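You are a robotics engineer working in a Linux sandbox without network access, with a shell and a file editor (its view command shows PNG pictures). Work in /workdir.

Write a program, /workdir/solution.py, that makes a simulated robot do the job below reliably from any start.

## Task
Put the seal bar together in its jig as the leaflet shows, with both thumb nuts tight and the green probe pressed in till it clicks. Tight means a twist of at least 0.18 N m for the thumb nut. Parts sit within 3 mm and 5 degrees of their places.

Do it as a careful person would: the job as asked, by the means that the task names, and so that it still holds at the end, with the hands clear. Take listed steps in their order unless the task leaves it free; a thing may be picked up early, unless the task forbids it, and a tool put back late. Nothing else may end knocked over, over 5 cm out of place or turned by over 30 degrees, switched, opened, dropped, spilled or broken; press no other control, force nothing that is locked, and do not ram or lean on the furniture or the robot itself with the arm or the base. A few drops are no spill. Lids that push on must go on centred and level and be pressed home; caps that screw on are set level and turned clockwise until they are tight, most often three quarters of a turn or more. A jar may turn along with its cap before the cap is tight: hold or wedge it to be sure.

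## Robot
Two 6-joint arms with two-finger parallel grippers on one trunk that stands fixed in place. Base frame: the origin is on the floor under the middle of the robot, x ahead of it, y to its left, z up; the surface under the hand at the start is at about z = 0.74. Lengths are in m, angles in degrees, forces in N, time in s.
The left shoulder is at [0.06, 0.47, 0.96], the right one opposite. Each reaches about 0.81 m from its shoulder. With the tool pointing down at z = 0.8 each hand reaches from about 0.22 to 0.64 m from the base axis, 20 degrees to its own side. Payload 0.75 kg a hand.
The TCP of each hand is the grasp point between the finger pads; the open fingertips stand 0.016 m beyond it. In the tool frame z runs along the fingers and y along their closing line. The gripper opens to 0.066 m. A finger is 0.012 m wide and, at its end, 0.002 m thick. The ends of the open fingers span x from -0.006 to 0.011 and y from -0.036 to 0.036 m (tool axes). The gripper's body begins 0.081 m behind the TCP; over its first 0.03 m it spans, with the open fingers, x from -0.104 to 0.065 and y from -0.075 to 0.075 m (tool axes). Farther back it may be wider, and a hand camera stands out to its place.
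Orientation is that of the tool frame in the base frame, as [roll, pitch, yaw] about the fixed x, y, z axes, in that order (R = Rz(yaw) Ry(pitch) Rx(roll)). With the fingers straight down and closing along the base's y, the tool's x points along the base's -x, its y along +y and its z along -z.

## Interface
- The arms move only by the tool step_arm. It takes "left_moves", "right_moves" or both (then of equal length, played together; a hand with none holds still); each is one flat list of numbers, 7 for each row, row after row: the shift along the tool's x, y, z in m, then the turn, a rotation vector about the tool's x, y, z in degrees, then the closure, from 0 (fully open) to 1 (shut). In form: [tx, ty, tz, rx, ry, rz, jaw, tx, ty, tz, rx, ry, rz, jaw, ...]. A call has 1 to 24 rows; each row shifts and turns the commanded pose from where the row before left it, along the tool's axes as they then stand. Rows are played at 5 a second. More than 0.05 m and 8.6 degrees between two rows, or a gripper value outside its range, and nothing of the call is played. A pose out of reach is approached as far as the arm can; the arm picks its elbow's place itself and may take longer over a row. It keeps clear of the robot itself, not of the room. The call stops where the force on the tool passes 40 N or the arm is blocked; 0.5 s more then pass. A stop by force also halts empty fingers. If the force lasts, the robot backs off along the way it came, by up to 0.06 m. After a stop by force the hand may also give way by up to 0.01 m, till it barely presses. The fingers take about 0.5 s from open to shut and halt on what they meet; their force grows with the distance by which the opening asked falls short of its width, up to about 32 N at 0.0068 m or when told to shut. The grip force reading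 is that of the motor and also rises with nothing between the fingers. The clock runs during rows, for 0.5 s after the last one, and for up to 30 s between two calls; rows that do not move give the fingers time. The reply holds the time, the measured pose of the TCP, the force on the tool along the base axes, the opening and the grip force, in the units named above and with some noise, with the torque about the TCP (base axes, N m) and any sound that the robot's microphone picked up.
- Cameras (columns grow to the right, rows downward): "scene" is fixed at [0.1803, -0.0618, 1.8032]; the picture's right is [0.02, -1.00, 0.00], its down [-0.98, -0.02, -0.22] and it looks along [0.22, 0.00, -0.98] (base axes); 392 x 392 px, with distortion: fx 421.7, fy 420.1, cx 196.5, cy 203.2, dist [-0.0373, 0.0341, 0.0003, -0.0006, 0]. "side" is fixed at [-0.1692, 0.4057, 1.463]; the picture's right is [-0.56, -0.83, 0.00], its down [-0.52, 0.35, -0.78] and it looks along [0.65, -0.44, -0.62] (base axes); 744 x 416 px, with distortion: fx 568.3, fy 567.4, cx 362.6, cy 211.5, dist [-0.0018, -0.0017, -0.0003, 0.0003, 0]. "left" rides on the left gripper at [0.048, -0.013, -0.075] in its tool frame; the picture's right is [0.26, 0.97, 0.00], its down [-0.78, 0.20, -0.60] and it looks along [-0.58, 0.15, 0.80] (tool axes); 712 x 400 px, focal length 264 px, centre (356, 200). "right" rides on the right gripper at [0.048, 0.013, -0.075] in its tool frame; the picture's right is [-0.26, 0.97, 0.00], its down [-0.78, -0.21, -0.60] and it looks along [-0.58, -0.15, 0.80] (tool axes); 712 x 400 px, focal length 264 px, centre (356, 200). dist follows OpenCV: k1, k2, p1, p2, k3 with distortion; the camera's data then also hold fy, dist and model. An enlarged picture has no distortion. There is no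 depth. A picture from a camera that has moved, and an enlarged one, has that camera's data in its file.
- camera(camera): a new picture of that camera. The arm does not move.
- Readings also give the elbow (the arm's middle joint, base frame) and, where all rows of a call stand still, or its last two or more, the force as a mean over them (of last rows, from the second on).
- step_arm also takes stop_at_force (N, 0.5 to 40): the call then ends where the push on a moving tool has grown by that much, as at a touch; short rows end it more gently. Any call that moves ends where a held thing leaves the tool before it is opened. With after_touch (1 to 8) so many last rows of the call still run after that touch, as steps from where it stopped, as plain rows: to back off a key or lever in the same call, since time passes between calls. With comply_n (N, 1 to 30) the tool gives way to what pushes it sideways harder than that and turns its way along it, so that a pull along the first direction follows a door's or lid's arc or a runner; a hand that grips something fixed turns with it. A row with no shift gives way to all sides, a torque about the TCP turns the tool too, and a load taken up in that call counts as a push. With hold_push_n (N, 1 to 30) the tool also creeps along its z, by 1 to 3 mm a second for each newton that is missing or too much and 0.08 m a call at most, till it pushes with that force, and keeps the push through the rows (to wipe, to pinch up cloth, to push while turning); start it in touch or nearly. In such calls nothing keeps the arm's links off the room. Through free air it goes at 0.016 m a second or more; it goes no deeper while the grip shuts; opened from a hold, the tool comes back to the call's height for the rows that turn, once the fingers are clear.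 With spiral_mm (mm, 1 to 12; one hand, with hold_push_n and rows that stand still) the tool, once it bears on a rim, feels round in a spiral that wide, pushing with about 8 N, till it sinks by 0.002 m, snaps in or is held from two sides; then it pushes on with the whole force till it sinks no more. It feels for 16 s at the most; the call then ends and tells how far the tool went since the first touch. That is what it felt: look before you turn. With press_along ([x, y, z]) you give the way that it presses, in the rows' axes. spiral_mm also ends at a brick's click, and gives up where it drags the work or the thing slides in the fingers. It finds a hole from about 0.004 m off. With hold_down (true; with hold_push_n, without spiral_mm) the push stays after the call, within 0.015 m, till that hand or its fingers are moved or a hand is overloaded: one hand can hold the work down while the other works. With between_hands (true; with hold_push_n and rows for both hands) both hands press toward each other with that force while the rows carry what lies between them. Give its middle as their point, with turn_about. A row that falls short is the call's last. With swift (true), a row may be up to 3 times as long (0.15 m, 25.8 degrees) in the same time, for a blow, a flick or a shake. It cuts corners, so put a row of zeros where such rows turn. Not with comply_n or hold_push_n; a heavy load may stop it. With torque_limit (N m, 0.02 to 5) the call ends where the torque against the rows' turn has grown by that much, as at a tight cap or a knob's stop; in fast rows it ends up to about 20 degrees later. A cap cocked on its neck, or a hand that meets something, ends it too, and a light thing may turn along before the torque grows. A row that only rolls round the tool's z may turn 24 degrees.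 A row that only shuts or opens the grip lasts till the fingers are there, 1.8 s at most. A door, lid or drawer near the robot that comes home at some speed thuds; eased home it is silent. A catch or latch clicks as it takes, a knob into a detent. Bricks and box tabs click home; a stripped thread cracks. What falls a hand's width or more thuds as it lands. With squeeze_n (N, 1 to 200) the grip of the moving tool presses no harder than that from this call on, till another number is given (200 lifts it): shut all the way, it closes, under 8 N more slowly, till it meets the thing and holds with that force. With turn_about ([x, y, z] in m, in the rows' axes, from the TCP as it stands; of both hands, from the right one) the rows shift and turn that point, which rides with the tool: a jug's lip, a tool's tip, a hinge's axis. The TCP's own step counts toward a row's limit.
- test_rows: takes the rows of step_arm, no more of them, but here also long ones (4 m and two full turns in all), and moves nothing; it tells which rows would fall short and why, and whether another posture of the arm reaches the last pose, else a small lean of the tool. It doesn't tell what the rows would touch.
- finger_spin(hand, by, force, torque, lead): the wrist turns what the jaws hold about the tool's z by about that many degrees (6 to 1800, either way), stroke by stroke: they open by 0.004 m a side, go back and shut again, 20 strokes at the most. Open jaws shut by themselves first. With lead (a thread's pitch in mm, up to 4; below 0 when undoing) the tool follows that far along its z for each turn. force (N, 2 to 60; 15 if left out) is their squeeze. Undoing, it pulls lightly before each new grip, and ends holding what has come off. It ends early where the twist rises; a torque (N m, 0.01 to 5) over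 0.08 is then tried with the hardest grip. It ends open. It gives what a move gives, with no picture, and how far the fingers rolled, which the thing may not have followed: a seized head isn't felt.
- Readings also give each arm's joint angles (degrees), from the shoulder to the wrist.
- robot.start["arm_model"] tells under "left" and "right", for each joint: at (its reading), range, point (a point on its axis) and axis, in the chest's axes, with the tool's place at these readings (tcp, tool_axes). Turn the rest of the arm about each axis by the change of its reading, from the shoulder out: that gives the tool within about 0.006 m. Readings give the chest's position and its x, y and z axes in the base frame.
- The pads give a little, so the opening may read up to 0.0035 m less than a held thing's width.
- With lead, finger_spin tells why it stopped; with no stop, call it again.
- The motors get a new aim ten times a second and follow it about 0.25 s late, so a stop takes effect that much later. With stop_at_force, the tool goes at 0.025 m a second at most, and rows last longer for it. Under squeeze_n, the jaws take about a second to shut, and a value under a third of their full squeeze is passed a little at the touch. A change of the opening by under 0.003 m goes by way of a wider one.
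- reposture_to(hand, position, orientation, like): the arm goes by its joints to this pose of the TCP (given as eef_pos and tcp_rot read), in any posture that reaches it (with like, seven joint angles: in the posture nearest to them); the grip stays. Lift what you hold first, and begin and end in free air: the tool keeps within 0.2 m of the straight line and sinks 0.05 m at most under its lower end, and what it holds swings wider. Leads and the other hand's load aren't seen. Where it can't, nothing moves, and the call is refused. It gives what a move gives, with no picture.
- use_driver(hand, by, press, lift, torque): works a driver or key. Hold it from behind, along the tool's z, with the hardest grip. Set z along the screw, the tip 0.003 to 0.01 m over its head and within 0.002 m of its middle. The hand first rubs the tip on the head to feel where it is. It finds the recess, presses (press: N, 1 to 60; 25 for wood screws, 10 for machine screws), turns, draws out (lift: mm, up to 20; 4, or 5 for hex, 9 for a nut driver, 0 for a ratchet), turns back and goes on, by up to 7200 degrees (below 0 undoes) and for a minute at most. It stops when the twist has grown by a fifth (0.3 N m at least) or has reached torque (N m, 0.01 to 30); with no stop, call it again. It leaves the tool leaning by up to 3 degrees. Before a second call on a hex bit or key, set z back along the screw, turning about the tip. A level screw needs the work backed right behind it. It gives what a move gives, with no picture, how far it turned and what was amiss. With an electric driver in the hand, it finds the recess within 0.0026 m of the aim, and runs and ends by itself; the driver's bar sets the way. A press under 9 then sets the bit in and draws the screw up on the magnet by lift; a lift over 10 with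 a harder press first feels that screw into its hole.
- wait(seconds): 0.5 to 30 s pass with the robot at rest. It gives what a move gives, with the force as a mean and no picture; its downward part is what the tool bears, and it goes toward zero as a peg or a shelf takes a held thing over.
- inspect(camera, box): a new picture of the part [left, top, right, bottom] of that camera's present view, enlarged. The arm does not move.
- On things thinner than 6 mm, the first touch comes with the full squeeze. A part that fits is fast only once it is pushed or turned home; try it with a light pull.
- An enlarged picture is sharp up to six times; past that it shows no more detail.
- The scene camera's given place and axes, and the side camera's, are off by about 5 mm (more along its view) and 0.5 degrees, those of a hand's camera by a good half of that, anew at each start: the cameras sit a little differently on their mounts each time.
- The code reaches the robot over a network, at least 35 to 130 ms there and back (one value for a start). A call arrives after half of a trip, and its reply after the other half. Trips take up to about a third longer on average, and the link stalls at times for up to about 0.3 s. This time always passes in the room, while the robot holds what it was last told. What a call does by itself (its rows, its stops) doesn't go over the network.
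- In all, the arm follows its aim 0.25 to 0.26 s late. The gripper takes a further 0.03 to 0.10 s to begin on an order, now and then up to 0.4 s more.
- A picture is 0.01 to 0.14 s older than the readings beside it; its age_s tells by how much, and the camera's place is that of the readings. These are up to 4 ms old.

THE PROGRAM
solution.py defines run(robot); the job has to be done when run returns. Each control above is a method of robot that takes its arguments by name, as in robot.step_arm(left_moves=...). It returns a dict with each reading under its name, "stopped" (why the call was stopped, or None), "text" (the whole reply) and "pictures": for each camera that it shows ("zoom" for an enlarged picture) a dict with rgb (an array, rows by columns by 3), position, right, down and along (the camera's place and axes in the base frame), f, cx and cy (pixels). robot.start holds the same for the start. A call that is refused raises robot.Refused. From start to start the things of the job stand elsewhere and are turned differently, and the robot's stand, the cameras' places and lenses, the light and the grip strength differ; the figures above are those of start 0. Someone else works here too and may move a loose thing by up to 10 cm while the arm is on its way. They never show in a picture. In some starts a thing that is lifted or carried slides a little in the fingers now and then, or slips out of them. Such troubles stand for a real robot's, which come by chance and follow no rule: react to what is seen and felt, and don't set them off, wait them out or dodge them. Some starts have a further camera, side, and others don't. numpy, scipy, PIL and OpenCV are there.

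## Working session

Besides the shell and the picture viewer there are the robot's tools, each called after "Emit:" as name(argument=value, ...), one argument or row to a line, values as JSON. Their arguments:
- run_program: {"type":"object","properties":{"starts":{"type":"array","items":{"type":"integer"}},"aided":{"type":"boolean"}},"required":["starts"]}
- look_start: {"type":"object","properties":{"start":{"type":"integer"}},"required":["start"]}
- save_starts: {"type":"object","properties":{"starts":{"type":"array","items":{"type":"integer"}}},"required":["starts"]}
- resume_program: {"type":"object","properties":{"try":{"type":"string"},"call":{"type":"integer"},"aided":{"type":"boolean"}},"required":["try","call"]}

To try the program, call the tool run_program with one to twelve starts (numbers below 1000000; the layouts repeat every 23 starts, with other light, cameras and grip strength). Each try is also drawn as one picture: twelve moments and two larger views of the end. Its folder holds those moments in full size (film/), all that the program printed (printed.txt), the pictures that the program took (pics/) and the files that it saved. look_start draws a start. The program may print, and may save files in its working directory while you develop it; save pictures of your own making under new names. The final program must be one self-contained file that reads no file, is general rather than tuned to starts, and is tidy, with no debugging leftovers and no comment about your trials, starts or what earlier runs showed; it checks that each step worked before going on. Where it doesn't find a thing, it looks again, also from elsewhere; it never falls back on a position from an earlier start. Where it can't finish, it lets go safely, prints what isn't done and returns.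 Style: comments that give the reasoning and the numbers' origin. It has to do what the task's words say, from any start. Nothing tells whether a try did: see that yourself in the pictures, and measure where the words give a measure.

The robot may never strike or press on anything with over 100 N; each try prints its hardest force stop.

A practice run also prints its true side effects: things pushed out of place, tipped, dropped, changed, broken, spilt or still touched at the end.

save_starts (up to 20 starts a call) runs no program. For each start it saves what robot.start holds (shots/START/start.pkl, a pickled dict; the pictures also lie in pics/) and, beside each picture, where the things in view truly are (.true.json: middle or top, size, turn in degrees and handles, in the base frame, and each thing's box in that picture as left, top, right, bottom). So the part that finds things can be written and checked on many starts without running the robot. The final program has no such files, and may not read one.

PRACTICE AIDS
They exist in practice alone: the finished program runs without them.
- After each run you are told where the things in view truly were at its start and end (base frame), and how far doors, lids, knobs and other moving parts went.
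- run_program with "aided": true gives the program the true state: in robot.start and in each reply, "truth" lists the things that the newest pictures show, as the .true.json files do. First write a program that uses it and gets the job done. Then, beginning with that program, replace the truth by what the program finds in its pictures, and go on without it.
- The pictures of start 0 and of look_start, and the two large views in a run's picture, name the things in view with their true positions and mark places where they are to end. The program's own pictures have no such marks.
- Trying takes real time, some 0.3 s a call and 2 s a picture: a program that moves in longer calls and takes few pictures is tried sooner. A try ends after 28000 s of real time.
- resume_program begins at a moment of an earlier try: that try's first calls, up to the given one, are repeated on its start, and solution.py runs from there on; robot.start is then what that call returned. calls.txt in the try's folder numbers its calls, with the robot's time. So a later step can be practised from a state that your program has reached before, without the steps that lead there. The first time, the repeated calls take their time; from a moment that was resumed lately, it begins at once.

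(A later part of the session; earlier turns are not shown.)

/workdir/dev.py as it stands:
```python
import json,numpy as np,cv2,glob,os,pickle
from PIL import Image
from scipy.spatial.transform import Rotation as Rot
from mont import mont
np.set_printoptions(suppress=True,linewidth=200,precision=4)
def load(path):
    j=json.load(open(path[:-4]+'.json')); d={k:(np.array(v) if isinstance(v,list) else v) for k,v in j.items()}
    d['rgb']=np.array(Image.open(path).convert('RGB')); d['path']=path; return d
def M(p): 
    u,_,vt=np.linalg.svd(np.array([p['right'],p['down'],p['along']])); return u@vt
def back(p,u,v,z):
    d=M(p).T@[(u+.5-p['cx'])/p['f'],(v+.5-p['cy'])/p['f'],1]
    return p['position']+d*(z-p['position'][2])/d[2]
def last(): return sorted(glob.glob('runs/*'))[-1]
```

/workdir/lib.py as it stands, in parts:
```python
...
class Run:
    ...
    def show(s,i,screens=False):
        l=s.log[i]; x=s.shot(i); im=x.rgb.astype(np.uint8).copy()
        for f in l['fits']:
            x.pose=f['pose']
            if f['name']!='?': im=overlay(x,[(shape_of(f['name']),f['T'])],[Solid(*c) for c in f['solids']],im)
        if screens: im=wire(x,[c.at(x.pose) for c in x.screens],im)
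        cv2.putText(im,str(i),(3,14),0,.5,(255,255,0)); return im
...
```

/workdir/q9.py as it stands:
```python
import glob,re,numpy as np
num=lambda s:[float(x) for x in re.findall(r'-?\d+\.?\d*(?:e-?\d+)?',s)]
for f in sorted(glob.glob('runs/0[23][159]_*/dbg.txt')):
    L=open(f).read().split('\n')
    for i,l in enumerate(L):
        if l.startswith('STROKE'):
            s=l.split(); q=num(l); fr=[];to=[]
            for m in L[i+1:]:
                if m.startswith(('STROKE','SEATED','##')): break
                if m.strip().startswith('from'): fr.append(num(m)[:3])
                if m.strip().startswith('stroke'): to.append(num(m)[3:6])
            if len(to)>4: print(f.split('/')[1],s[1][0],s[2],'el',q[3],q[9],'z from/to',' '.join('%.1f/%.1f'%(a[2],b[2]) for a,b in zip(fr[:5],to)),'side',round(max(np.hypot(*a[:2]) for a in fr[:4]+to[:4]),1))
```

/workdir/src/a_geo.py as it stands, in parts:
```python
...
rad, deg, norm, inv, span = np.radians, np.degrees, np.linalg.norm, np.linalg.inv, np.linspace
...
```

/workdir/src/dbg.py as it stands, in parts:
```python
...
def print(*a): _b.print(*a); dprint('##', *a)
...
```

```bash
cd /workdir && cat src/dbg.py src/r0.py src/r1.py res.sh; cat lib.py | head -80; ls runs/037_start79; cat runs/037_start79/printed.txt; cat runs/037_start84/printed.txt; cat runs/037_start60/printed.txt
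```

```text
# ---- development only
import pickle, time as _time
def show(A, B): return (offset(A, B) * [1e3, 1e3, 1e3, 57.3, 57.3, 57.3]).round(1)
_LOG = []
import builtins as _b
_OUT = open('dbg.txt', 'w')
def dprint(*a): _b.print(*a, file=_OUT); _OUT.flush()
def print(*a): _b.print(*a); dprint('##', *a)
_shot0 = Eyes.shot
def _shot(self, camera, box=None):
    s = _shot0(self, camera, box); s.index = len(_LOG); s.camera = camera
    _LOG.append(dict(camera=camera, pose=s.pose.copy(), tint=self.tint[camera], screens=[(x.corners, x.planes) for x in s.screens], fits=[],
                     arms={n: (a.pose, a.q, a.gap, a.mount, a.errors) for n, a in self.arms.items()}))
    return s
Eyes.shot = _shot
_locate0 = locate
def _name(shape):
    if len(shape.edges) > len(BAR.edges): return 'BAR'
    for k, v in globals().items():
        if v is shape or getattr(v, 'shape', None) is shape: return k
    return '?'
def locate(shape, T, shots, sigma, pivot=None, solids=()):
    f = _locate0(shape, T, shots, sigma, pivot, solids)
    o = offset(T, f.pose)
    dprint('   fit', _name(shape), [(s.camera, s.index) for s in shots], f.found, round(f.share, 2), 'moved', (o[:3] * 1e3).round(1), deg(o[3:]).round(1),
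          'sd', (np.sqrt(np.diag(f.cov)) * [1e3, 1e3, 1e3, 57, 57, 57]).round(1))
    for s in shots: _LOG[s.index]['fits'].append(dict(name=_name(shape), T0=T, T=f.pose, sigma=sigma, pivot=pivot, pose=s.pose.copy(), share=f.share, group=[x.index for x in shots],
                                                      solids=[(x.corners, x.planes) for x in solids]))
    return f
_CALLS = []; _TRUTH = []
_play0 = Arm.play
def _play(self, aims, **k):
    q0 = self.q; r = _play0(self, aims, **k)
    _CALLS.append(dict(name=self.name, q0=q0, aim=self.aim, q=self.q, edges=np.array([self.lead(self.q,-np.ones(6)),self.lead(self.q,np.ones(6))]), pose=self.pose, n=len(aims), text=self.reply['text'], stopped=r))
    if r: dprint('   STOP', self.name, r)
    odd = [l for l in self.reply['text'].split('\n') if not l.startswith(('left', 'right', 'chest', 'clock', 'stop'))]
    if odd: dprint('   REPLY', self.reply['clock'], odd)
    return r
Arm.play = _play
np.set_printoptions(suppress=True, linewidth=200, precision=4)
import io, zlib, base64
def _shared(): return {k: v for k, v in globals().items() if isinstance(v, (Kind, Shape))}
class _Counted:
    def __init__(s, robot, n=0): s._r, s.n, s.start = robot, n, robot.start; s.Refused = robot.Refused
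    def __getattr__(s, k):
        f = getattr(s._r, k)
        def g(**a):
            s.n += 1; r = f(**a)
            if k == 'inspect' and r.get('truth'): _TRUTH.append((s.n, len(_LOG), r['truth']))
            return r
        return g
def checkpoint(job, label, extra=None):
    ids = {id(v): k for k, v in _shared().items()}; robot = job.eyes.robot; ids[id(robot)] = 'robot'
    class P(pickle.Pickler):
        def persistent_id(s, o):
            if id(o) in ids: return ids[id(o)]
            if isinstance(o, type) and globals().get(o.__name__) is o and o.__name__ in ('Job', 'Arm', 'Eyes', 'Relief', 'Part', 'Shape', 'Solid', 'Move', 'Load'): return o.__name__
            if isinstance(o, np.ndarray) and o.dtype == np.uint8 and o.ndim == 3: return 'rgb%d,%d' % o.shape[:2]
            if isinstance(o, np.ndarray) and o.dtype == np.float32 and o.ndim == 3: return ('jpg', cv2.imencode('.jpg', o.astype(np.uint8), [1, 97])[1].tobytes())
    job.bench.grown = {}
    f = io.BytesIO(); P(f).dump((job, extra, robot.n)); open('cp_%s_%d.bin' % (label, robot.n), 'wb').write(zlib.compress(f.getvalue()))
    dprint('CHECKPOINT', label, robot.n, 'clock', max(a.reply['clock'] for a in job.arms))
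def restore(robot):
    class U(pickle.Unpickler):
        def persistent_load(s, k): return cv2.imdecode(np.frombuffer(k[1], np.uint8), 1).astype(np.float32) if isinstance(k, tuple) else robot if k == 'robot' else np.zeros((*eval(k[3:]), 3), np.uint8) if k.startswith('rgb') else globals()[k]
    job, extra, robot.n = U(io.BytesIO(zlib.decompress(base64.b64decode(STATE)))).load()
    job.unplaced = [(k, next(s for s in k.seats if np.allclose(s, seat))) for k, seat in job.unplaced]
    return job, extra
_run0 = run
def run(robot):
    robot = _Counted(robot)
    try: _run0(robot)
    except Exception:
        import traceback; print(traceback.format_exc()[-400:])
    finally: import resource; dprint('RSS MB', resource.getrusage(0).ru_maxrss // 1024, 'cpu', _time.process_time()); pickle.dump((_LOG, _CALLS), open('log.pkl', 'wb')); pickle.dump(_TRUTH, open('truth.pkl', 'wb'))

def run(robot):
    job, x = restore(robot)
    job.begin = job.make_room = lambda: None
    job.work()

def run(robot):
    # go on from a "trouble" checkpoint, and stop once the part in work is fitted
    job, x = restore(robot)
    kept = [(job.in_work, job.hints, job.earlier)]
    def step():
        if kept:
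            job.in_work, job.hints, job.earlier = kept.pop()
            raise Trouble('resumed')
        job.fit_next()
    job.attempt('fitting', step)
    job.withdraw()
#!/bin/bash
# res.sh CHECKPOINT.bin experiment : build a solution.py that resumes from a checkpoint
cd /workdir; echo "STATE='$(base64 -w0 $1)'" > src/state.py; ./build.sh state $2 dbg
from dev import *
for f in ('a_geo','b_vision','c_shapes','d_arm','e_bench','f_eyes','g_plan','h_job'):
    if os.path.exists(f'/workdir/src/{f}.py'): exec(open(f'/workdir/src/{f}.py').read())
def campose(p): return frame(p['position'],M(p).T)
def overlay(shot,items,solids=(),im=None,col=(255,0,0)):
    im=shot.rgb.astype(np.uint8).copy() if im is None else im
    for shape,T in items:
        e=shape.outline(apply(inv(T),shot.pose[:3,3])); P=apply(T,e[:,:3]); P=P[shot.sees(P,list(solids)+shape.solids_at(T))]
        for u in shot.pixels(P)[0]: cv2.circle(im,tuple(np.round(u*16).astype(int)),13,col,-1,cv2.LINE_AA,4)
    return im
def wire(shot,solids,im=None,col=(0,255,0)):
    im=shot.rgb.astype(np.uint8).copy() if im is None else im
    for s in solids:
        uv,z=shot.pixels(s.corners)
        if (z>.005).all(): cv2.polylines(im,[cv2.convexHull(np.clip(uv,-5000,5000).round().astype(np.int32))],True,col,1,cv2.LINE_AA)
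    return im
def mount(s):
    R=np.array([[-.2542*s,.9672,0],[-.7766,-.2032*s,-.5963],[-.5764,-.1527*s,.8028]]);u,_,vt=np.linalg.svd(R)
    return frame([.0489-.0035,.0121*s,-.0744],(u@vt).T)
def shape_of(n):
    v=globals()[n]; return getattr(v,'shape',v)
class Run:
    def __init__(s,d):
        d='runs/'+d
        s.d=d; s.log,s.calls=pickle.load(open(d+'/log.pkl','rb')); s.files=sorted(glob.glob(d+'/pics/*_zoom.png'),key=lambda f:int(os.path.basename(f).split('_')[0]))[-len(s.log):]
    def shot(s,i,pose=None):
        l=s.log[i]; x=Shot(load(s.files[i]),l['pose'] if pose is None else pose,l['tint']); x.screens=[Solid(*c) for c in l['screens']]; return x
    def show(s,i,screens=False):
        l=s.log[i]; x=s.shot(i); im=x.rgb.astype(np.uint8).copy()
        for f in l['fits']:
            x.pose=f['pose']
            if f['name']!='?': im=overlay(x,[(shape_of(f['name']),f['T'])],[Solid(*c) for c in f['solids']],im)
        if screens: im=wire(x,[c.at(x.pose) for c in x.screens],im)
        cv2.putText(im,str(i),(3,14),0,.5,(255,255,0)); return im
def cp(path):
    import io,zlib
    class U(pickle.Unpickler):
        def persistent_load(s,k): return cv2.imdecode(np.frombuffer(k[1],np.uint8),1).astype(np.float32) if isinstance(k,tuple) else None if k=='robot' else np.zeros((*eval(k[3:]),3),np.uint8) if k.startswith('rgb') else globals()[k]
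    return U(io.BytesIO(zlib.decompress(open(glob.glob('runs/'+path+'*.bin')[0],'rb').read()))).load()[0]
def dprint(*a): print(*a)
def relief_im(g,c,half=150,scale=3):
    i,j=cells(np.array(c)); h=g.heights[max(0,i-half):i+half,max(0,j-half):j+half]
    im=cv2.applyColorMap(np.clip((h-TABLE)/.06*255,0,255).astype(np.uint8),cv2.COLORMAP_JET)[...,::-1]
    return cv2.resize(np.ascontiguousarray(im[::-1,::-1]),None,fx=scale,fy=scale,interpolation=0)
calls.txt
film
film.png
pics
printed.txt
solution.py
While fitting the clamp: stopped in row 16 (left hand): the held thing left the tool; the commanded pose is now the measured one
While fitting the probe: the hand does not get down to it
While fitting the probe: the hand does not get down to it
While fitting the probe: the hand does not get down to it
While fitting the probe: the hand does not get down to it
While fitting the probe: the hand does not get down to it
The seal bar is put together.
While fitting the nut: it is no longer where it was
While fitting the nut: the fingers missed the nut
The seal bar is put together.
While fitting the plate: it is no longer where it was
The seal bar is put together.
```

```bash
cd /workdir && grep -n "MOVE probe\|at pick\|##\|gap" runs/031_start56/dbg.txt | tail -30; head -5 runs/037_start84/calls.txt; grep -n "stopped\|force" runs/037_start84/calls.txt | head -20; grep -n "stopped\|force" runs/037_start60/calls.txt | head
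```

```text
71:   at pick [-1.2 -0.4  0.1 -0.2  0.3  0.1] -0.9
72:   gap 0.0112 held [-0.5085 -1.2386 14.2791]
121:   at pick [ 0.6  0.3 -0.1 -0.  -0.  -0. ] -0.5
122:   gap 0.0113 held [ 0.293   0.6262 14.1737]
166:   at pick [-0.3  0.3  2.5 -0.   0.   0.1] 0.4
167:   gap 0.0538 held [-5.5718 -0.2917 20.7793]
216:   at pick [0.5 0.2 0.4 0.2 0.4 0.6] -0.1
217:   gap 0.054 held [-3.8269  0.5616 18.9614]
264:   at pick [-0.5  0.1  1.   0.1  0.5 -0. ] -0.4
265:   gap 0.0265 held [-2.5403  0.3657 21.3641]
342:   at pick [-0.5  0.3  1.4 -0.3  0.5  0.3] 1.3
343:   gap 0.026 held [-7.3115  0.6406 20.805 ]
438:MOVE probe right 30 direct [ 15.  64.  48.  26.  49. 122.] [-0.      0.0073  0.01    1.    ]
440:   at pick [ 2.8 -0.1  5.7 -0.2 -0.8 -0. ] 2.4
441:## While fitting the probe: the hand does not get down to it
453:MOVE probe right 30 direct [ 15.  64.  47.  26.  49. 122.] [-0.      0.0073  0.01    1.    ]
455:   at pick [ 2.2  3.6  6.9  1.  -0.6 -0.1] 2.1
456:## While fitting the probe: the hand does not get down to it
473:MOVE probe right 29 direct [ 16.  66.  40.  20.  55. 127.] [-0.      0.0065  0.0102  1.    ]
475:   at pick [ 1.1 -0.8  2.4 -0.3 -0.2  0.1] 1.2
476:   gap 0.0164 held [ 0.9429 -1.433  14.1851]
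538:## The seal bar is put together.
1 2.5 s step_arm
2 5.0 s step_arm
3 5.0 s inspect
4 5.2 s inspect
5 5.2 s inspect
```

```bash
cd /workdir && python3 q9.py
```

```text
025_start25 l 184 el 77.0 71.0 z from/to 2.3/1.4 -0.6/-1.5 1.3/0.7 1.3/0.5 -2.0/-2.4 side 1.8
025_start25 l 184 el 39.0 45.0 z from/to 0.7/-0.1 1.8/1.4 -0.2/-1.0 -0.4/-0.6 0.6/0.1 side 2.1
025_start26 l 152 el 28.0 28.0 z from/to -4.5/-4.2 5.4/4.5 1.1/0.4 0.9/0.3 1.7/1.0 side 5.6
025_start26 r 184 el 51.0 56.0 z from/to 3.2/1.9 1.7/0.9 0.9/0.6 0.7/0.2 0.9/0.4 side 1.8
025_start29 l 184 el 77.0 75.0 z from/to 1.8/0.9 1.2/0.6 -0.4/-0.6 0.6/0.1 -1.0/-1.4 side 1.6
025_start29 l 184 el 41.0 35.0 z from/to -1.5/-2.2 3.8/2.3 1.5/0.5 -0.7/-1.4 1.2/0.6 side 2.2
025_start36 l 144 el 29.0 28.0 z from/to 3.8/2.2 -1.8/-0.1 0.4/-0.5 -1.7/-2.0 0.8/0.2 side 7.2
025_start36 r 136 el 33.0 35.0 z from/to 0.9/0.7 -1.4/-1.6 -3.8/-4.2 1.1/1.0 -0.2/-0.5 side 1.2
025_start37 l 144 el 27.0 31.0 z from/to 3.6/2.3 1.2/0.6 6.9/3.3 0.8/-0.1 0.1/-0.5 side 1.4
025_start37 r 132 el 37.0 35.0 z from/to 0.4/0.8 -0.1/-0.1 -1.3/-1.2 -0.2/0.2 0.7/0.6 side 3.1
025_start38 l 180 el 27.0 26.0 z from/to 1.6/1.0 4.4/3.8 1.8/0.9 0.1/-0.1 -1.0/-1.2 side 1.6
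025_start38 l 108 el 35.0 36.0 z from/to -2.5/-2.9 1.2/1.1 1.1/1.2 -0.6/-0.9 0.2/0.1 side 1.0
025_start39 l 184 el 62.0 60.0 z from/to 1.2/0.5 0.3/-0.2 0.2/-0.6 -0.1/-0.5 0.9/0.4 side 1.1
025_start39 l 144 el 31.0 34.0 z from/to -0.6/-0.8 -0.7/-0.7 -0.2/-0.3 0.3/0.0 -0.4/-0.2 side 1.5
025_start40 l 120 el 35.0 34.0 z from/to 2.3/1.8 -1.7/-1.9 -0.4/-0.7 0.1/-0.3 -0.1/-0.2 side 3.3
025_start40 r 184 el 27.0 30.0 z from/to 1.3/-1.8 -4.4/-4.7 -4.2/-4.5 0.9/0.5 3.5/2.8 side 1.9
025_start41 l 184 el 38.0 36.0 z from/to -2.3/-2.9 5.3/4.5 1.0/0.3 0.2/-0.2 0.6/0.2 side 1.7
025_start41 l 112 el 38.0 37.0 z from/to -0.7/-1.7 3.5/2.1 0.6/-0.5 -0.5/-1.8 -0.0/-1.3 side 1.2
029_start20 l 152 el 33.0 29.0 z from/to -1.6/-2.4 -0.0/-1.2 -0.0/-0.8 0.3/-0.9 -0.6/-1.2 side 1.6
029_start20 r 184 el 53.0 56.0 z from/to 1.5/0.8 1.2/0.5 0.5/-0.0 1.0/0.6 1.1/0.5 side 3.1
029_start21 l 120 el 35.0 38.0 z from/to -1.2/-1.5 -1.1/-2.0 -0.9/-1.5 -0.2/-0.8 -1.4/-2.1 side 1.4
029_start21 r 160 el 29.0 32.0 z from/to -1.8/-2.4 -1.5/-2.4 -1.2/-2.0 1.2/-0.6 -1.4/-1.9 side 4.0
029_start48 l 184 el 69.0 79.0 z from/to -0.2/-1.6 -1.0/-1.9 -0.7/-1.4 -1.1/-1.5 -1.9/-2.2 side 2.7
029_start48 l 184 el 39.0 45.0 z from/to 1.3/0.5 1.8/1.4 0.6/-0.2 0.4/0.0 2.3/1.9 side 1.9
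029_start49 l 152 el 29.0 29.0 z from/to -2.0/-3.4 0.3/-1.2 -0.4/-1.6 -0.1/-1.3 -0.5/-1.8 side 0.8
029_start49 r 184 el 50.0 54.0 z from/to -1.3/-1.7 0.4/-0.1 0.8/0.1 0.0/-0.4 -0.0/-0.3 side 3.6
029_start50 l 120 el 33.0 33.0 z from/to 1.9/2.4 1.3/1.6 0.7/0.9 -1.5/-1.1 0.1/0.1 side 2.4
029_start50 r 160 el 29.0 31.0 z from/to -2.5/-3.1 -0.4/-1.1 0.0/-0.3 -0.3/-0.8 -0.3/-0.8 side 2.3
029_start55 l 116 el 41.0 37.0 z from/to -1.7/-1.4 -2.4/-2.4 -0.7/-0.5 0.1/0.2 -0.3/-0.4 side 1.5
029_start55 r 176 el 26.0 27.0 z from/to -2.5/-3.5 2.3/1.5 -0.8/-1.3 1.3/0.3 -1.1/-1.2 side 3.0
029_start58 l 184 el 28.0 35.0 z from/to 0.4/-0.2 4.6/3.8 -1.0/-1.5 -1.3/-1.2 -1.1/-0.9 side 2.2
029_start58 l 104 el 36.0 36.0 z from/to 0.3/0.3 2.7/2.7 1.3/1.3 -0.3/-0.5 0.6/0.6 side 1.2
029_start61 l 184 el 26.0 29.0 z from/to 3.1/1.0 -3.4/-2.9 -3.4/-3.6 0.4/-0.1 -0.1/-0.4 side 2.0
029_start61 l 112 el 40.0 35.0 z from/to -0.6/-0.6 0.0/0.3 1.2/1.3 -0.5/-0.4 -0.9/-0.3 side 2.1
031_start47 l 116 el 37.0 36.0 z from/to 0.0/0.9 1.7/2.5 1.0/1.7 -0.2/0.3 -0.2/0.1 side 0.8
031_start47 r 96 el 39.0 41.0 z from/to -0.6/-0.3 0.5/1.0 -0.4/0.1 0.2/0.5 0.1/0.3 side 1.7
031_start51 l 84 el 41.0 37.0 z from/to 0.9/0.2 1.5/1.7 1.4/1.7 -0.6/-0.6 0.3/0.0 side 1.8
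031_start51 r 128 el 31.0 32.0 z from/to 1.7/2.6 7.6/8.3 1.8/2.6 -0.4/0.3 0.6/1.6 side 2.6
031_start54 l 116 el 34.0 36.0 z from/to 0.1/-0.6 2.8/1.7 0.6/-0.4 1.9/0.9 -0.7/-1.5 side 2.2
031_start54 r 96 el 37.0 41.0 z from/to 1.3/1.4 1.5/1.6 -0.5/0.7 0.7/1.1 0.1/0.3 side 1.8
031_start56 l 184 el 38.0 35.0 z from/to 2.4/1.8 1.4/0.3 0.4/-0.6 0.9/0.4 0.4/-0.4 side 2.7
031_start56 l 112 el 36.0 39.0 z from/to 2.7/2.0 -0.5/-0.7 0.3/-0.2 -0.9/-0.8 0.3/-0.1 side 1.7
031_start57 l 144 el 32.0 34.0 z from/to 0.8/0.3 1.2/1.0 0.5/0.0 -0.4/-0.9 0.6/0.2 side 1.6
031_start57 r 124 el 36.0 32.0 z from/to 1.4/-0.2 0.1/-1.1 0.1/-1.2 -0.4/-1.5 -0.3/-1.5 side 2.1
031_start65 l 140 el 32.0 31.0 z from/to 2.7/2.7 1.4/1.2 0.0/-0.2 0.2/0.0 0.0/0.3 side 1.8
031_start65 l 84 el 41.0 38.0 z from/to 0.2/0.3 0.6/0.2 -0.3/-0.0 -0.5/-0.5 0.1/0.3 side 2.4
031_start68 l 72 el 38.0 51.0 z from/to 0.5/0.4 1.1/0.9 -0.0/-0.4 -1.2/-1.2 0.8/0.7 side 1.2
031_start68 r 124 el 32.0 36.0 z from/to 1.2/0.7 1.7/0.8 -0.4/-0.8 0.8/0.2 -0.8/-0.7 side 2.1
031_start78 l 120 el 36.0 36.0 z from/to 0.6/0.3 -0.2/-0.6 -1.0/-1.1 -0.1/-0.4 -0.3/-0.7 side 1.5
031_start78 r 184 el 26.0 27.0 z from/to 1.1/-0.0 -1.4/-2.3 -0.4/-1.0 -4.6/-4.8 -2.1/-1.6 side 1.7
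```

```bash
cd /workdir && sed -n 432,478p runs/031_start56/dbg.txt | cut -c1-200; cat > q10.py <<'E'
from lib import *
np.set_printoptions(suppress=True,precision=1,linewidth=220)
_,calls=pickle.load(open('runs/031_start56/log.pkl','rb'))
idx=[i for i,c in enumerate(calls) if c['name']=='right' and abs(deg(c['q'][5])-123)<6 and deg(c['q'][1])>55 and abs(deg(c['q'][0])-15)<4]
for i in idx:
    c=calls[i]; f=[l for l in c['text'].split('\n') if l.startswith('right_contact')][0][21:]
    print(i,c['n'],deg(c['aim']),deg(c['q']),(c['pose'][:3,3]*1e3),f)
E
python3 q10.py
```

```text
   fit RACK [('scene', 220), ('scene', 221), ('scene', 222), ('scene', 223)] 161 0.81 moved [-2.3  2.6 -0. ] [-0.   0.   3.9] sd [0.1 0.2 0.1 0.1 0.1 0.2]
   fit STAND [('scene', 220), ('scene', 221), ('scene', 222), ('scene', 223)] 151 0.97 moved [ 9.9 -4.8  0. ] [-0.   0.  -0.2] sd [0.1 0.1 0.1 0.1 0.1 0.3]
   fit STAND [('scene', 220), ('scene', 221), ('scene', 222), ('scene', 223)] 151 0.97 moved [ 1.9 -5.1  0. ] [-0.  -0.   7.7] sd [0.1 0.1 0.1 0.1 0.1 0.3]
   fit PROBE [('scene', 224)] 149 0.63 moved [ 1.1 -0.6 -0. ] [-0.   0.  -2.2] sd [0.1 0.1 0.1 0.1 0.1 0.2]
SURVEY [('probe', [147.0, -289.0, 9.0])]
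   fit PROBE [('right', 225)] 156 0.78 moved [-1.1  0.  -1.9] [ 0.  -0.   0.5] sd [0.1 0.1 0.4 0.5 0.6 0.1]
MOVE probe right 30 direct [ 15.  64.  48.  26.  49. 122.] [-0.      0.0073  0.01    1.    ]
   fit PROBE [('right', 226)] 145 0.73 moved [ 0.   0.2 -0.4] [-0.1  0.1  0.3] sd [0.  0.1 0.3 0.6 0.9 0.1]
   at pick [ 2.8 -0.1  5.7 -0.2 -0.8 -0. ] 2.4
## While fitting the probe: the hand does not get down to it
CHECKPOINT trouble 821 clock 1647.7
   fit RACK [('scene', 227), ('scene', 228), ('scene', 229), ('scene', 230)] 170 0.85 moved [-0.   0.1 -0. ] [-0.1  0.  -0.1] sd [0.1 0.2 0.1 0.1 0.1 0.2]
   fit RACK [('scene', 227), ('scene', 228), ('scene', 229), ('scene', 230)] 161 0.81 moved [-2.3  2.6 -0. ] [-0.   0.   3.9] sd [0.1 0.2 0.1 0.1 0.1 0.2]
   fit STAND [('scene', 227), ('scene', 228), ('scene', 229), ('scene', 230)] 151 0.97 moved [ 9.9 -4.8  0. ] [-0.  -0.  -0.2] sd [0.1 0.1 0.1 0.1 0.1 0.3]
   fit STAND [('scene', 227), ('scene', 228), ('scene', 229), ('scene', 230)] 151 0.97 moved [ 1.9 -5.1  0. ] [-0.  -0.   7.7] sd [0.1 0.1 0.1 0.1 0.1 0.3]
   fit PROBE [('scene', 231)] 156 0.66 moved [ 1.2 -0.6 -0. ] [-0.   0.  -2.1] sd [0.1 0.1 0.1 0.1 0.1 0.2]
   fit PROBE [('scene', 232)] 164 0.69 moved [ 0.3 -0.1 -0.6] [-1.9  1.1 -1.1] sd [0.7 0.2 1.3 2.8 4.2 0.4]
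   fit PROBE [('scene', 232)] 166 0.7 moved [ 0.1 -0.2 -3.2] [ 4.8 -3.3 -1.1] sd [0.7 0.2 1.3 2.8 4.2 0.3]
   fit PROBE [('scene', 232)] 83 0.31 moved [-2.3 -4.8 -2. ] [-4.8  3.   0. ] sd [0.8 0.2 1.5 3.  4.3 0.9]
SURVEY [('probe', [147.0, -289.0, 9.0])]
   fit PROBE [('right', 233)] 128 0.67 moved [-0.8  0.1 -1.6] [-0.1  0.1  0.6] sd [0.  0.1 0.4 0.5 0.6 0.1]
MOVE probe right 30 direct [ 15.  64.  47.  26.  49. 122.] [-0.      0.0073  0.01    1.    ]
   fit PROBE [('right', 234)] 145 0.73 moved [-0.3 -0.2 -0.5] [-0.  0.  0.] sd [0.  0.1 0.3 0.6 0.9 0.1]
   at pick [ 2.2  3.6  6.9  1.  -0.6 -0.1] 2.1
## While fitting the probe: the hand does not get down to it
CHECKPOINT trouble 846 clock 1685.9
   fit RACK [('scene', 235), ('scene', 236), ('scene', 237), ('scene', 238)] 171 0.86 moved [-0.   0.1 -0. ] [-0.1  0.  -0.2] sd [0.1 0.2 0.1 0.1 0.1 0.2]
   fit RACK [('scene', 235), ('scene', 236), ('scene', 237), ('scene', 238)] 162 0.82 moved [-2.3  2.6 -0. ] [-0.   0.   3.9] sd [0.1 0.2 0.1 0.1 0.1 0.2]
   fit STAND [('scene', 235), ('scene', 236), ('scene', 237), ('scene', 238)] 151 0.97 moved [ 9.9 -4.8  0. ] [ 0.  -0.  -0.2] sd [0.1 0.1 0.1 0.1 0.1 0.3]
   fit STAND [('scene', 235), ('scene', 236), ('scene', 237), ('scene', 238)] 151 0.97 moved [ 1.9 -5.1  0. ] [-0.  -0.   7.7] sd [0.1 0.1 0.1 0.1 0.1 0.3]
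   fit PROBE [('scene', 239)] 161 0.68 moved [ 1.2 -0.6 -0. ] [-0.   0.  -2.1] sd [0.1 0.1 0.1 0.1 0.1 0.2]
   fit PROBE [('scene', 240)] 163 0.69 moved [ 0.1 -0.1 -0.4] [-2.1  1.2 -1.3] sd [0.7 0.2 1.4 2.8 4.2 0.4]
   fit PROBE [('scene', 240)] 166 0.7 moved [ 0.  -0.3 -3. ] [ 4.5 -3.2 -1.2] sd [0.7 0.2 1.3 2.8 4.2 0.4]
   fit PROBE [('scene', 240)] 76 0.28 moved [-2.4 -4.7 -1.9] [-4.6  2.8  0.3] sd [0.8 0.2 1.5 2.9 4.3 0.9]
   fit PROBE [('right', 241), ('scene', 240)] 235 0.53 moved [-1.4  0.8 -0. ] [ 1.8 -1.1  1.6] sd [0.  0.1 0.1 3.1 5.1 0.1]
   fit PROBE [('right', 241), ('scene', 240)] 236 0.54 moved [-0.6  0.5 -1.6] [-0.3  0.2  0.3] sd [0.  0.1 0.1 3.1 5.1 0.1]
   fit PROBE [('right', 241), ('scene', 240)] 236 0.54 moved [-1.4  0.5 -3.1] [ 6.5 -4.   0.3] sd [0.  0.1 0.1 3.1 5.1 0.1]
   fit PROBE [('right', 241), ('scene', 240)] 100 0.18 moved [-0.2  0.8 -8.6] [-5.5  4.  -2.1] sd [0.1 0.1 0.2 3.4 5.  0.5]
EXAMINED probe 0.54 236 [ 676.507  -208.8383  747.2448] [-0.53 -0.85  0.01] [0.   0.01 1.  ]
SURVEY [('probe', [146.0, -288.0, 9.0])]
   fit PROBE [('right', 242)] 144 0.72 moved [-0.2 -0.8 -1.2] [ 0.  -0.   0.3] sd [0.  0.1 0.4 0.5 0.6 0.1]
MOVE probe right 29 direct [ 16.  66.  40.  20.  55. 127.] [-0.      0.0065  0.0102  1.    ]
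   fit PROBE [('right', 243)] 151 0.75 moved [-0.2  0.1 -0.5] [-0.  0. -0.] sd [0.  0.1 0.3 0.6 0.9 0.1]
   at pick [ 1.1 -0.8  2.4 -0.3 -0.2  0.1] 1.2
   gap 0.0164 held [ 0.9429 -1.433  14.1851]
   fit PROBE [('right', 244)] 92 0.67 moved [ 0.3 -0.9 -0.4] [ 0.3  0.3 -0.2] sd [0.1 0.1 0.3 1.4 0.8 0.6]
   place mark [17.5025] raised 0.0
481 33 [ 14.6  56.2  52.1  25.2  51.  123.2] [ 14.5  55.7  53.4  26.2  51.2 122.6] [ 654.5 -241.8  809.1] [-12.7, -3.5, 1.9]
482 5 [ 15.5  62.   46.8  24.2  50.2 123. ] [ 15.4  61.   49.1  25.7  49.6 122.4] [ 661.  -232.4  777.4] [-13.6, -3.4, 2.4]
483 5 [ 14.9  64.6  45.4  25.1  49.2 122. ] [ 15.3  63.8  46.5  26.2  49.1 121.7] [ 666.1 -231.3  762.8] [-11.6, -2.9, 3.8]
484 2 [ 15.5  62.7  46.3  24.6  49.2 122.6] [ 15.3  63.6  47.   26.1  48.5 121.9] [ 666.3 -231.8  762.9] [16.5, 5.0, -4.5]
485 2 [ 15.6  64.6  46.6  24.9  49.5 121.9] [ 15.3  63.5  47.2  26.3  48.3 121.8] [ 666.1 -231.7  762.8] [-4.5, -1.6, 5.2]
486 2 [ 15.7  64.8  46.8  24.5  49.9 122.2] [ 15.3  63.5  47.2  26.3  48.4 121.8] [ 666.1 -231.6  762.8] [6.9, 1.1, 7.3]
487 2 [ 15.8  65.   47.2  24.3  50.2 121.9] [ 15.3  63.5  47.2  26.3  48.5 121.9] [ 665.7 -231.5  762.7] [12.1, 3.2, 5.9]
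488 2 [ 15.9  65.2  47.6  24.2  50.4 121.8] [ 15.3  63.5  47.2  26.3  48.5 121.9] [ 665.8 -231.5  762.7] [21.4, 5.7, 6.6]
489 2 [ 15.9  65.3  48.   24.   50.7 121.7] [ 15.4  63.5  47.2  26.3  48.5 121.9] [ 665.4 -231.3  762.7] [11.4, 4.6, 7.9]
490 2 [ 16.   65.5  48.2  23.9  50.9 121.6] [ 15.4  63.5  47.2  26.2  48.6 121.9] [ 665.3 -231.3  762.7] [16.1, 5.4, 9.5]
491 2 [ 16.   65.7  48.6  23.7  51.1 121.5] [ 15.4  63.5  47.2  26.2  48.6 121.9] [ 665.2 -231.2  762.7] [30.4, 8.9, 9.2]
492 2 [ 16.1  65.9  48.9  23.6  51.2 121.3] [ 15.4  63.4  47.3  26.2  48.5 121.9] [ 664.9 -231.2  762.7] [15.4, 5.9, 10.5]
493 1 [ 15.5  64.2  48.1  24.   50.6 121.8] [ 15.4  63.2  47.5  25.8  48.4 121.9] [ 665.2 -231.6  763.5] [21.2, 7.0, 1.9]
494 1 [ 15.6  64.1  48.2  23.6  50.5 121.8] [ 15.5  63.2  47.4  25.6  48.6 122. ] [ 664.9 -231.9  763.6] [11.0, 4.7, 2.4]
495 1 [ 15.6  64.1  48.1  23.4  50.7 121.9] [ 15.5  63.2  47.4  25.3  48.6 122. ] [ 664.9 -232.   763.8] [24.5, 9.5, 2.4]
496 4 [ 15.6  64.1  48.1  23.4  50.7 121.9] [ 15.3  63.   47.4  25.   48.9 122.1] [ 665.6 -235.1  765.8] [24.3, 7.2, 3.2]
497 7 [ 15.4  59.7  48.4  21.8  53.5 123.4] [ 15.2  60.7  49.   22.8  53.  123.1] [ 652.9 -241.5  775.3] [15.1, 2.9, -3.7]
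498 11 [ 14.   54.1  53.9  23.1  52.5 121.8] [ 14.6  55.2  54.6  23.8  52.5 121.4] [ 646.5 -248.3  803.8] [8.6, 3.1, -3.0]
500 33 [ 15.   57.4  51.6  24.7  51.4 123.2] [ 14.9  56.8  53.   25.4  51.3 122.6] [ 651.3 -239.8  798.1] [-12.9, -3.5, 1.5]
501 4 [ 15.5  62.5  46.   24.5  50.9 123. ] [ 15.4  62.   47.3  25.6  50.9 122.6] [ 662.  -231.2  776.2] [-14.0, -4.6, 2.7]
502 5 [ 14.5  64.5  45.7  25.   49.3 121.9] [ 14.9  63.8  46.6  26.3  49.2 121.4] [ 666.9 -235.5  762.2] [-3.4, -0.8, 3.2]
503 2 [ 15.5  64.5  47.   24.9  49.4 122.5] [ 14.9  63.7  46.9  26.   48.7 122.5] [ 667.4 -236.3  761.4] [13.5, 1.3, 6.3]
504 2 [ 16.   64.7  47.1  24.9  49.9 121.7] [ 14.9  63.6  47.2  26.4  48.5 121.7] [ 666.9 -235.7  761.7] [3.6, -1.4, 3.6]
505 2 [ 16.5  65.   45.7  24.4  50.6 122.1] [ 15.1  64.   46.1  25.3  49.7 121.8] [ 666.3 -234.9  761.9] [-3.6, -2.9, 4.6]
506 2 [ 16.6  62.1  47.2  25.1  49.9 122.1] [ 15.6  63.2  46.8  25.6  50.1 121.8] [ 662.2 -229.3  766.5] [16.0, 1.6, -2.5]
507 2 [ 15.5  65.2  47.3  25.3  49.  121.9] [ 15.5  63.4  47.   26.7  49.  121.7] [ 664.6 -228.8  764.6] [-5.7, -3.3, 13.5]
508 1 [ 16.1  63.4  46.7  25.8  49.1 121.9] [ 15.4  63.5  46.9  27.   49.  121.4] [ 664.6 -228.3  764.9] [6.9, -0.1, 0.7]
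509 1 [ 16.   63.4  46.7  26.1  49.1 121.6] [ 15.4  63.5  46.9  27.   49.  121.4] [ 664.6 -228.2  764.9] [5.6, 0.1, 2.1]
510 1 [ 16.   63.4  46.7  26.1  49.1 121.6] [ 15.4  63.5  46.9  27.1  49.  121.4] [ 664.6 -228.2  764.9] [5.6, 0.0, 1.3]
511 4 [ 16.   63.4  46.7  26.1  49.1 121.6] [ 15.2  63.4  46.9  27.3  48.7 121.1] [ 666.7 -229.9  766.2] [7.4, 0.9, 1.8]
512 7 [ 15.8  59.4  47.   25.4  51.2 122.7] [ 15.8  60.5  48.1  26.6  50.7 121.9] [ 661.2 -224.5  788.8] [8.5, 1.7, -4.4]
518 33 [ 15.9  59.3  44.2  19.3  57.8 128.2] [ 15.8  58.2  46.7  20.3  57.  127.4] [ 656.  -238.3  810.5] [-14.4, -4.4, 1.4]
519 5 [ 16.5  65.4  38.3  18.7  58.3 128.5] [ 16.3  64.5  40.5  19.7  57.7 127.7] [ 661.4 -232.6  777.4] [-9.4, -3.7, 2.0]
520 2 [ 16.   62.7  39.5  19.4  57.2 127.9] [ 16.3  63.4  41.   20.2  56.3 127.7] [ 666.4 -230.3  787.8] [17.4, 5.0, -3.0]
521 3 [ 16.   65.6  38.4  18.9  58.  127.9] [ 16.3  64.6  40.3  19.8  57.6 127.4] [ 661.9 -232.2  776.9] [-15.1, -3.5, 2.6]
522 2 [ 16.   63.2  39.4  19.4  57.4 128.5] [ 16.3  63.8  40.8  20.2  56.9 127.6] [ 664.5 -230.5  784.4] [16.1, 5.0, -4.2]
523 2 [ 16.   65.6  38.5  19.   57.6 128.5] [ 16.3  64.   41.   20.3  56.3 127.6] [ 664.6 -230.6  781.4] [0.8, -0.8, 2.6]
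524 2 [ 16.   65.8  38.2  18.8  58.3 128.6] [ 16.3  64.2  41.1  20.2  56.9 127.8] [ 662.  -231.3  777.9] [-6.3, -0.6, 2.1]
525 5 [ 15.5  68.   37.5  19.6  56.1 127.3] [ 16.1  67.   39.1  20.3  55.9 127.5] [ 665.7 -233.   759.6] [-9.5, -2.3, 3.8]
526 2 [ 16.5  65.7  38.8  19.6  56.1 127.3] [ 16.1  66.4  40.1  20.3  55.4 127. ] [ 664.7 -232.6  760.9] [18.4, 4.3, -4.4]
527 2 [ 16.5  68.   38.9  19.7  56.  127.6] [ 16.1  66.8  39.5  20.7  55.7 127. ] [ 664.8 -231.6  760. ] [-9.3, -3.9, 7.3]
528 2 [ 16.7  65.7  39.8  19.1  55.6 127.6] [ 16.3  66.4  40.2  20.   55.  127.3] [ 665.1 -232.   760.4] [15.2, 3.5, -3.1]
529 2 [ 16.2  67.9  39.8  19.6  56.3 127.2] [ 16.1  66.3  40.6  21.   54.8 127.3] [ 664.6 -231.8  760. ] [-2.1, 0.1, 6.6]
530 2 [ 16.8  68.1  38.4  19.2  56.8 126.9] [ 16.2  66.6  40.   20.7  55.3 126.8] [ 664.6 -231.3  760.1] [-6.1, -1.1, 5.4]
531 2 [ 16.8  65.8  39.8  19.   56.5 127.5] [ 16.3  66.4  40.   20.   55.6 127.4] [ 663.9 -231.9  761. ] [10.9, 2.8, -2.7]
532 2 [ 16.3  68.1  40.1  19.4  56.1 126.9] [ 16.1  66.3  40.3  20.9  55.1 126.5] [ 664.5 -231.6  760.8] [6.7, 1.7, 9.2]
533 2 [ 16.9  68.2  39.4  19.   56.7 127.4] [ 16.1  66.4  40.2  20.8  55.3 127.1] [ 664.5 -232.1  760.3] [1.8, -0.4, 8.1]
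534 2 [ 17.1  68.3  40.2  18.8  56.7 127.1] [ 16.2  66.4  40.2  20.4  55.3 127.2] [ 664.4 -231.9  760.3] [10.6, 2.2, 9.8]
535 2 [ 17.2  68.3  40.3  18.9  56.8 127. ] [ 16.2  66.4  40.3  20.4  55.2 127.2] [ 664.5 -231.9  760.3] [18.1, 3.1, 8.8]
536 1 [ 16.6  67.1  39.6  18.9  56.5 127.2] [ 16.3  66.4  40.   20.   55.6 127.1] [ 664.1 -232.1  760.8] [4.1, -0.3, 1.2]
537 5 [ 16.6  67.1  39.6  18.9  56.5 127.2] [ 16.4  66.4  40.3  20.1  56.  127. ] [ 661.3 -231.   759.5] [8.1, 1.6, 5.0]
538 7 [ 16.8  63.2  40.   18.   59.8 128.2] [ 16.6  64.1  41.5  18.9  59.4 127.9] [ 651.4 -232.3  773.3] [10.2, 1.8, -3.8]
```

```bash
cd /workdir && cat > q11.py <<'E'
from lib import *
r=Run('031_start56')
ims=[r.show(i) for i in (224,225,226,241)]
h=420
ims=[cv2.resize(im,(int(im.shape[1]*h/im.shape[0]),h)) for im in ims]
row=lambda l:np.hstack(l)
a,b=row(ims[:2]),row(ims[2:]); w=max(a.shape[1],b.shape[1])
pad=lambda x:np.pad(x,((0,0),(0,w-x.shape[1]),(0,0)))
cv2.imwrite('v/a.png',np.vstack([pad(a),pad(b)])[...,::-1])
E
python3 q11.py
```

```text
(no output)
```

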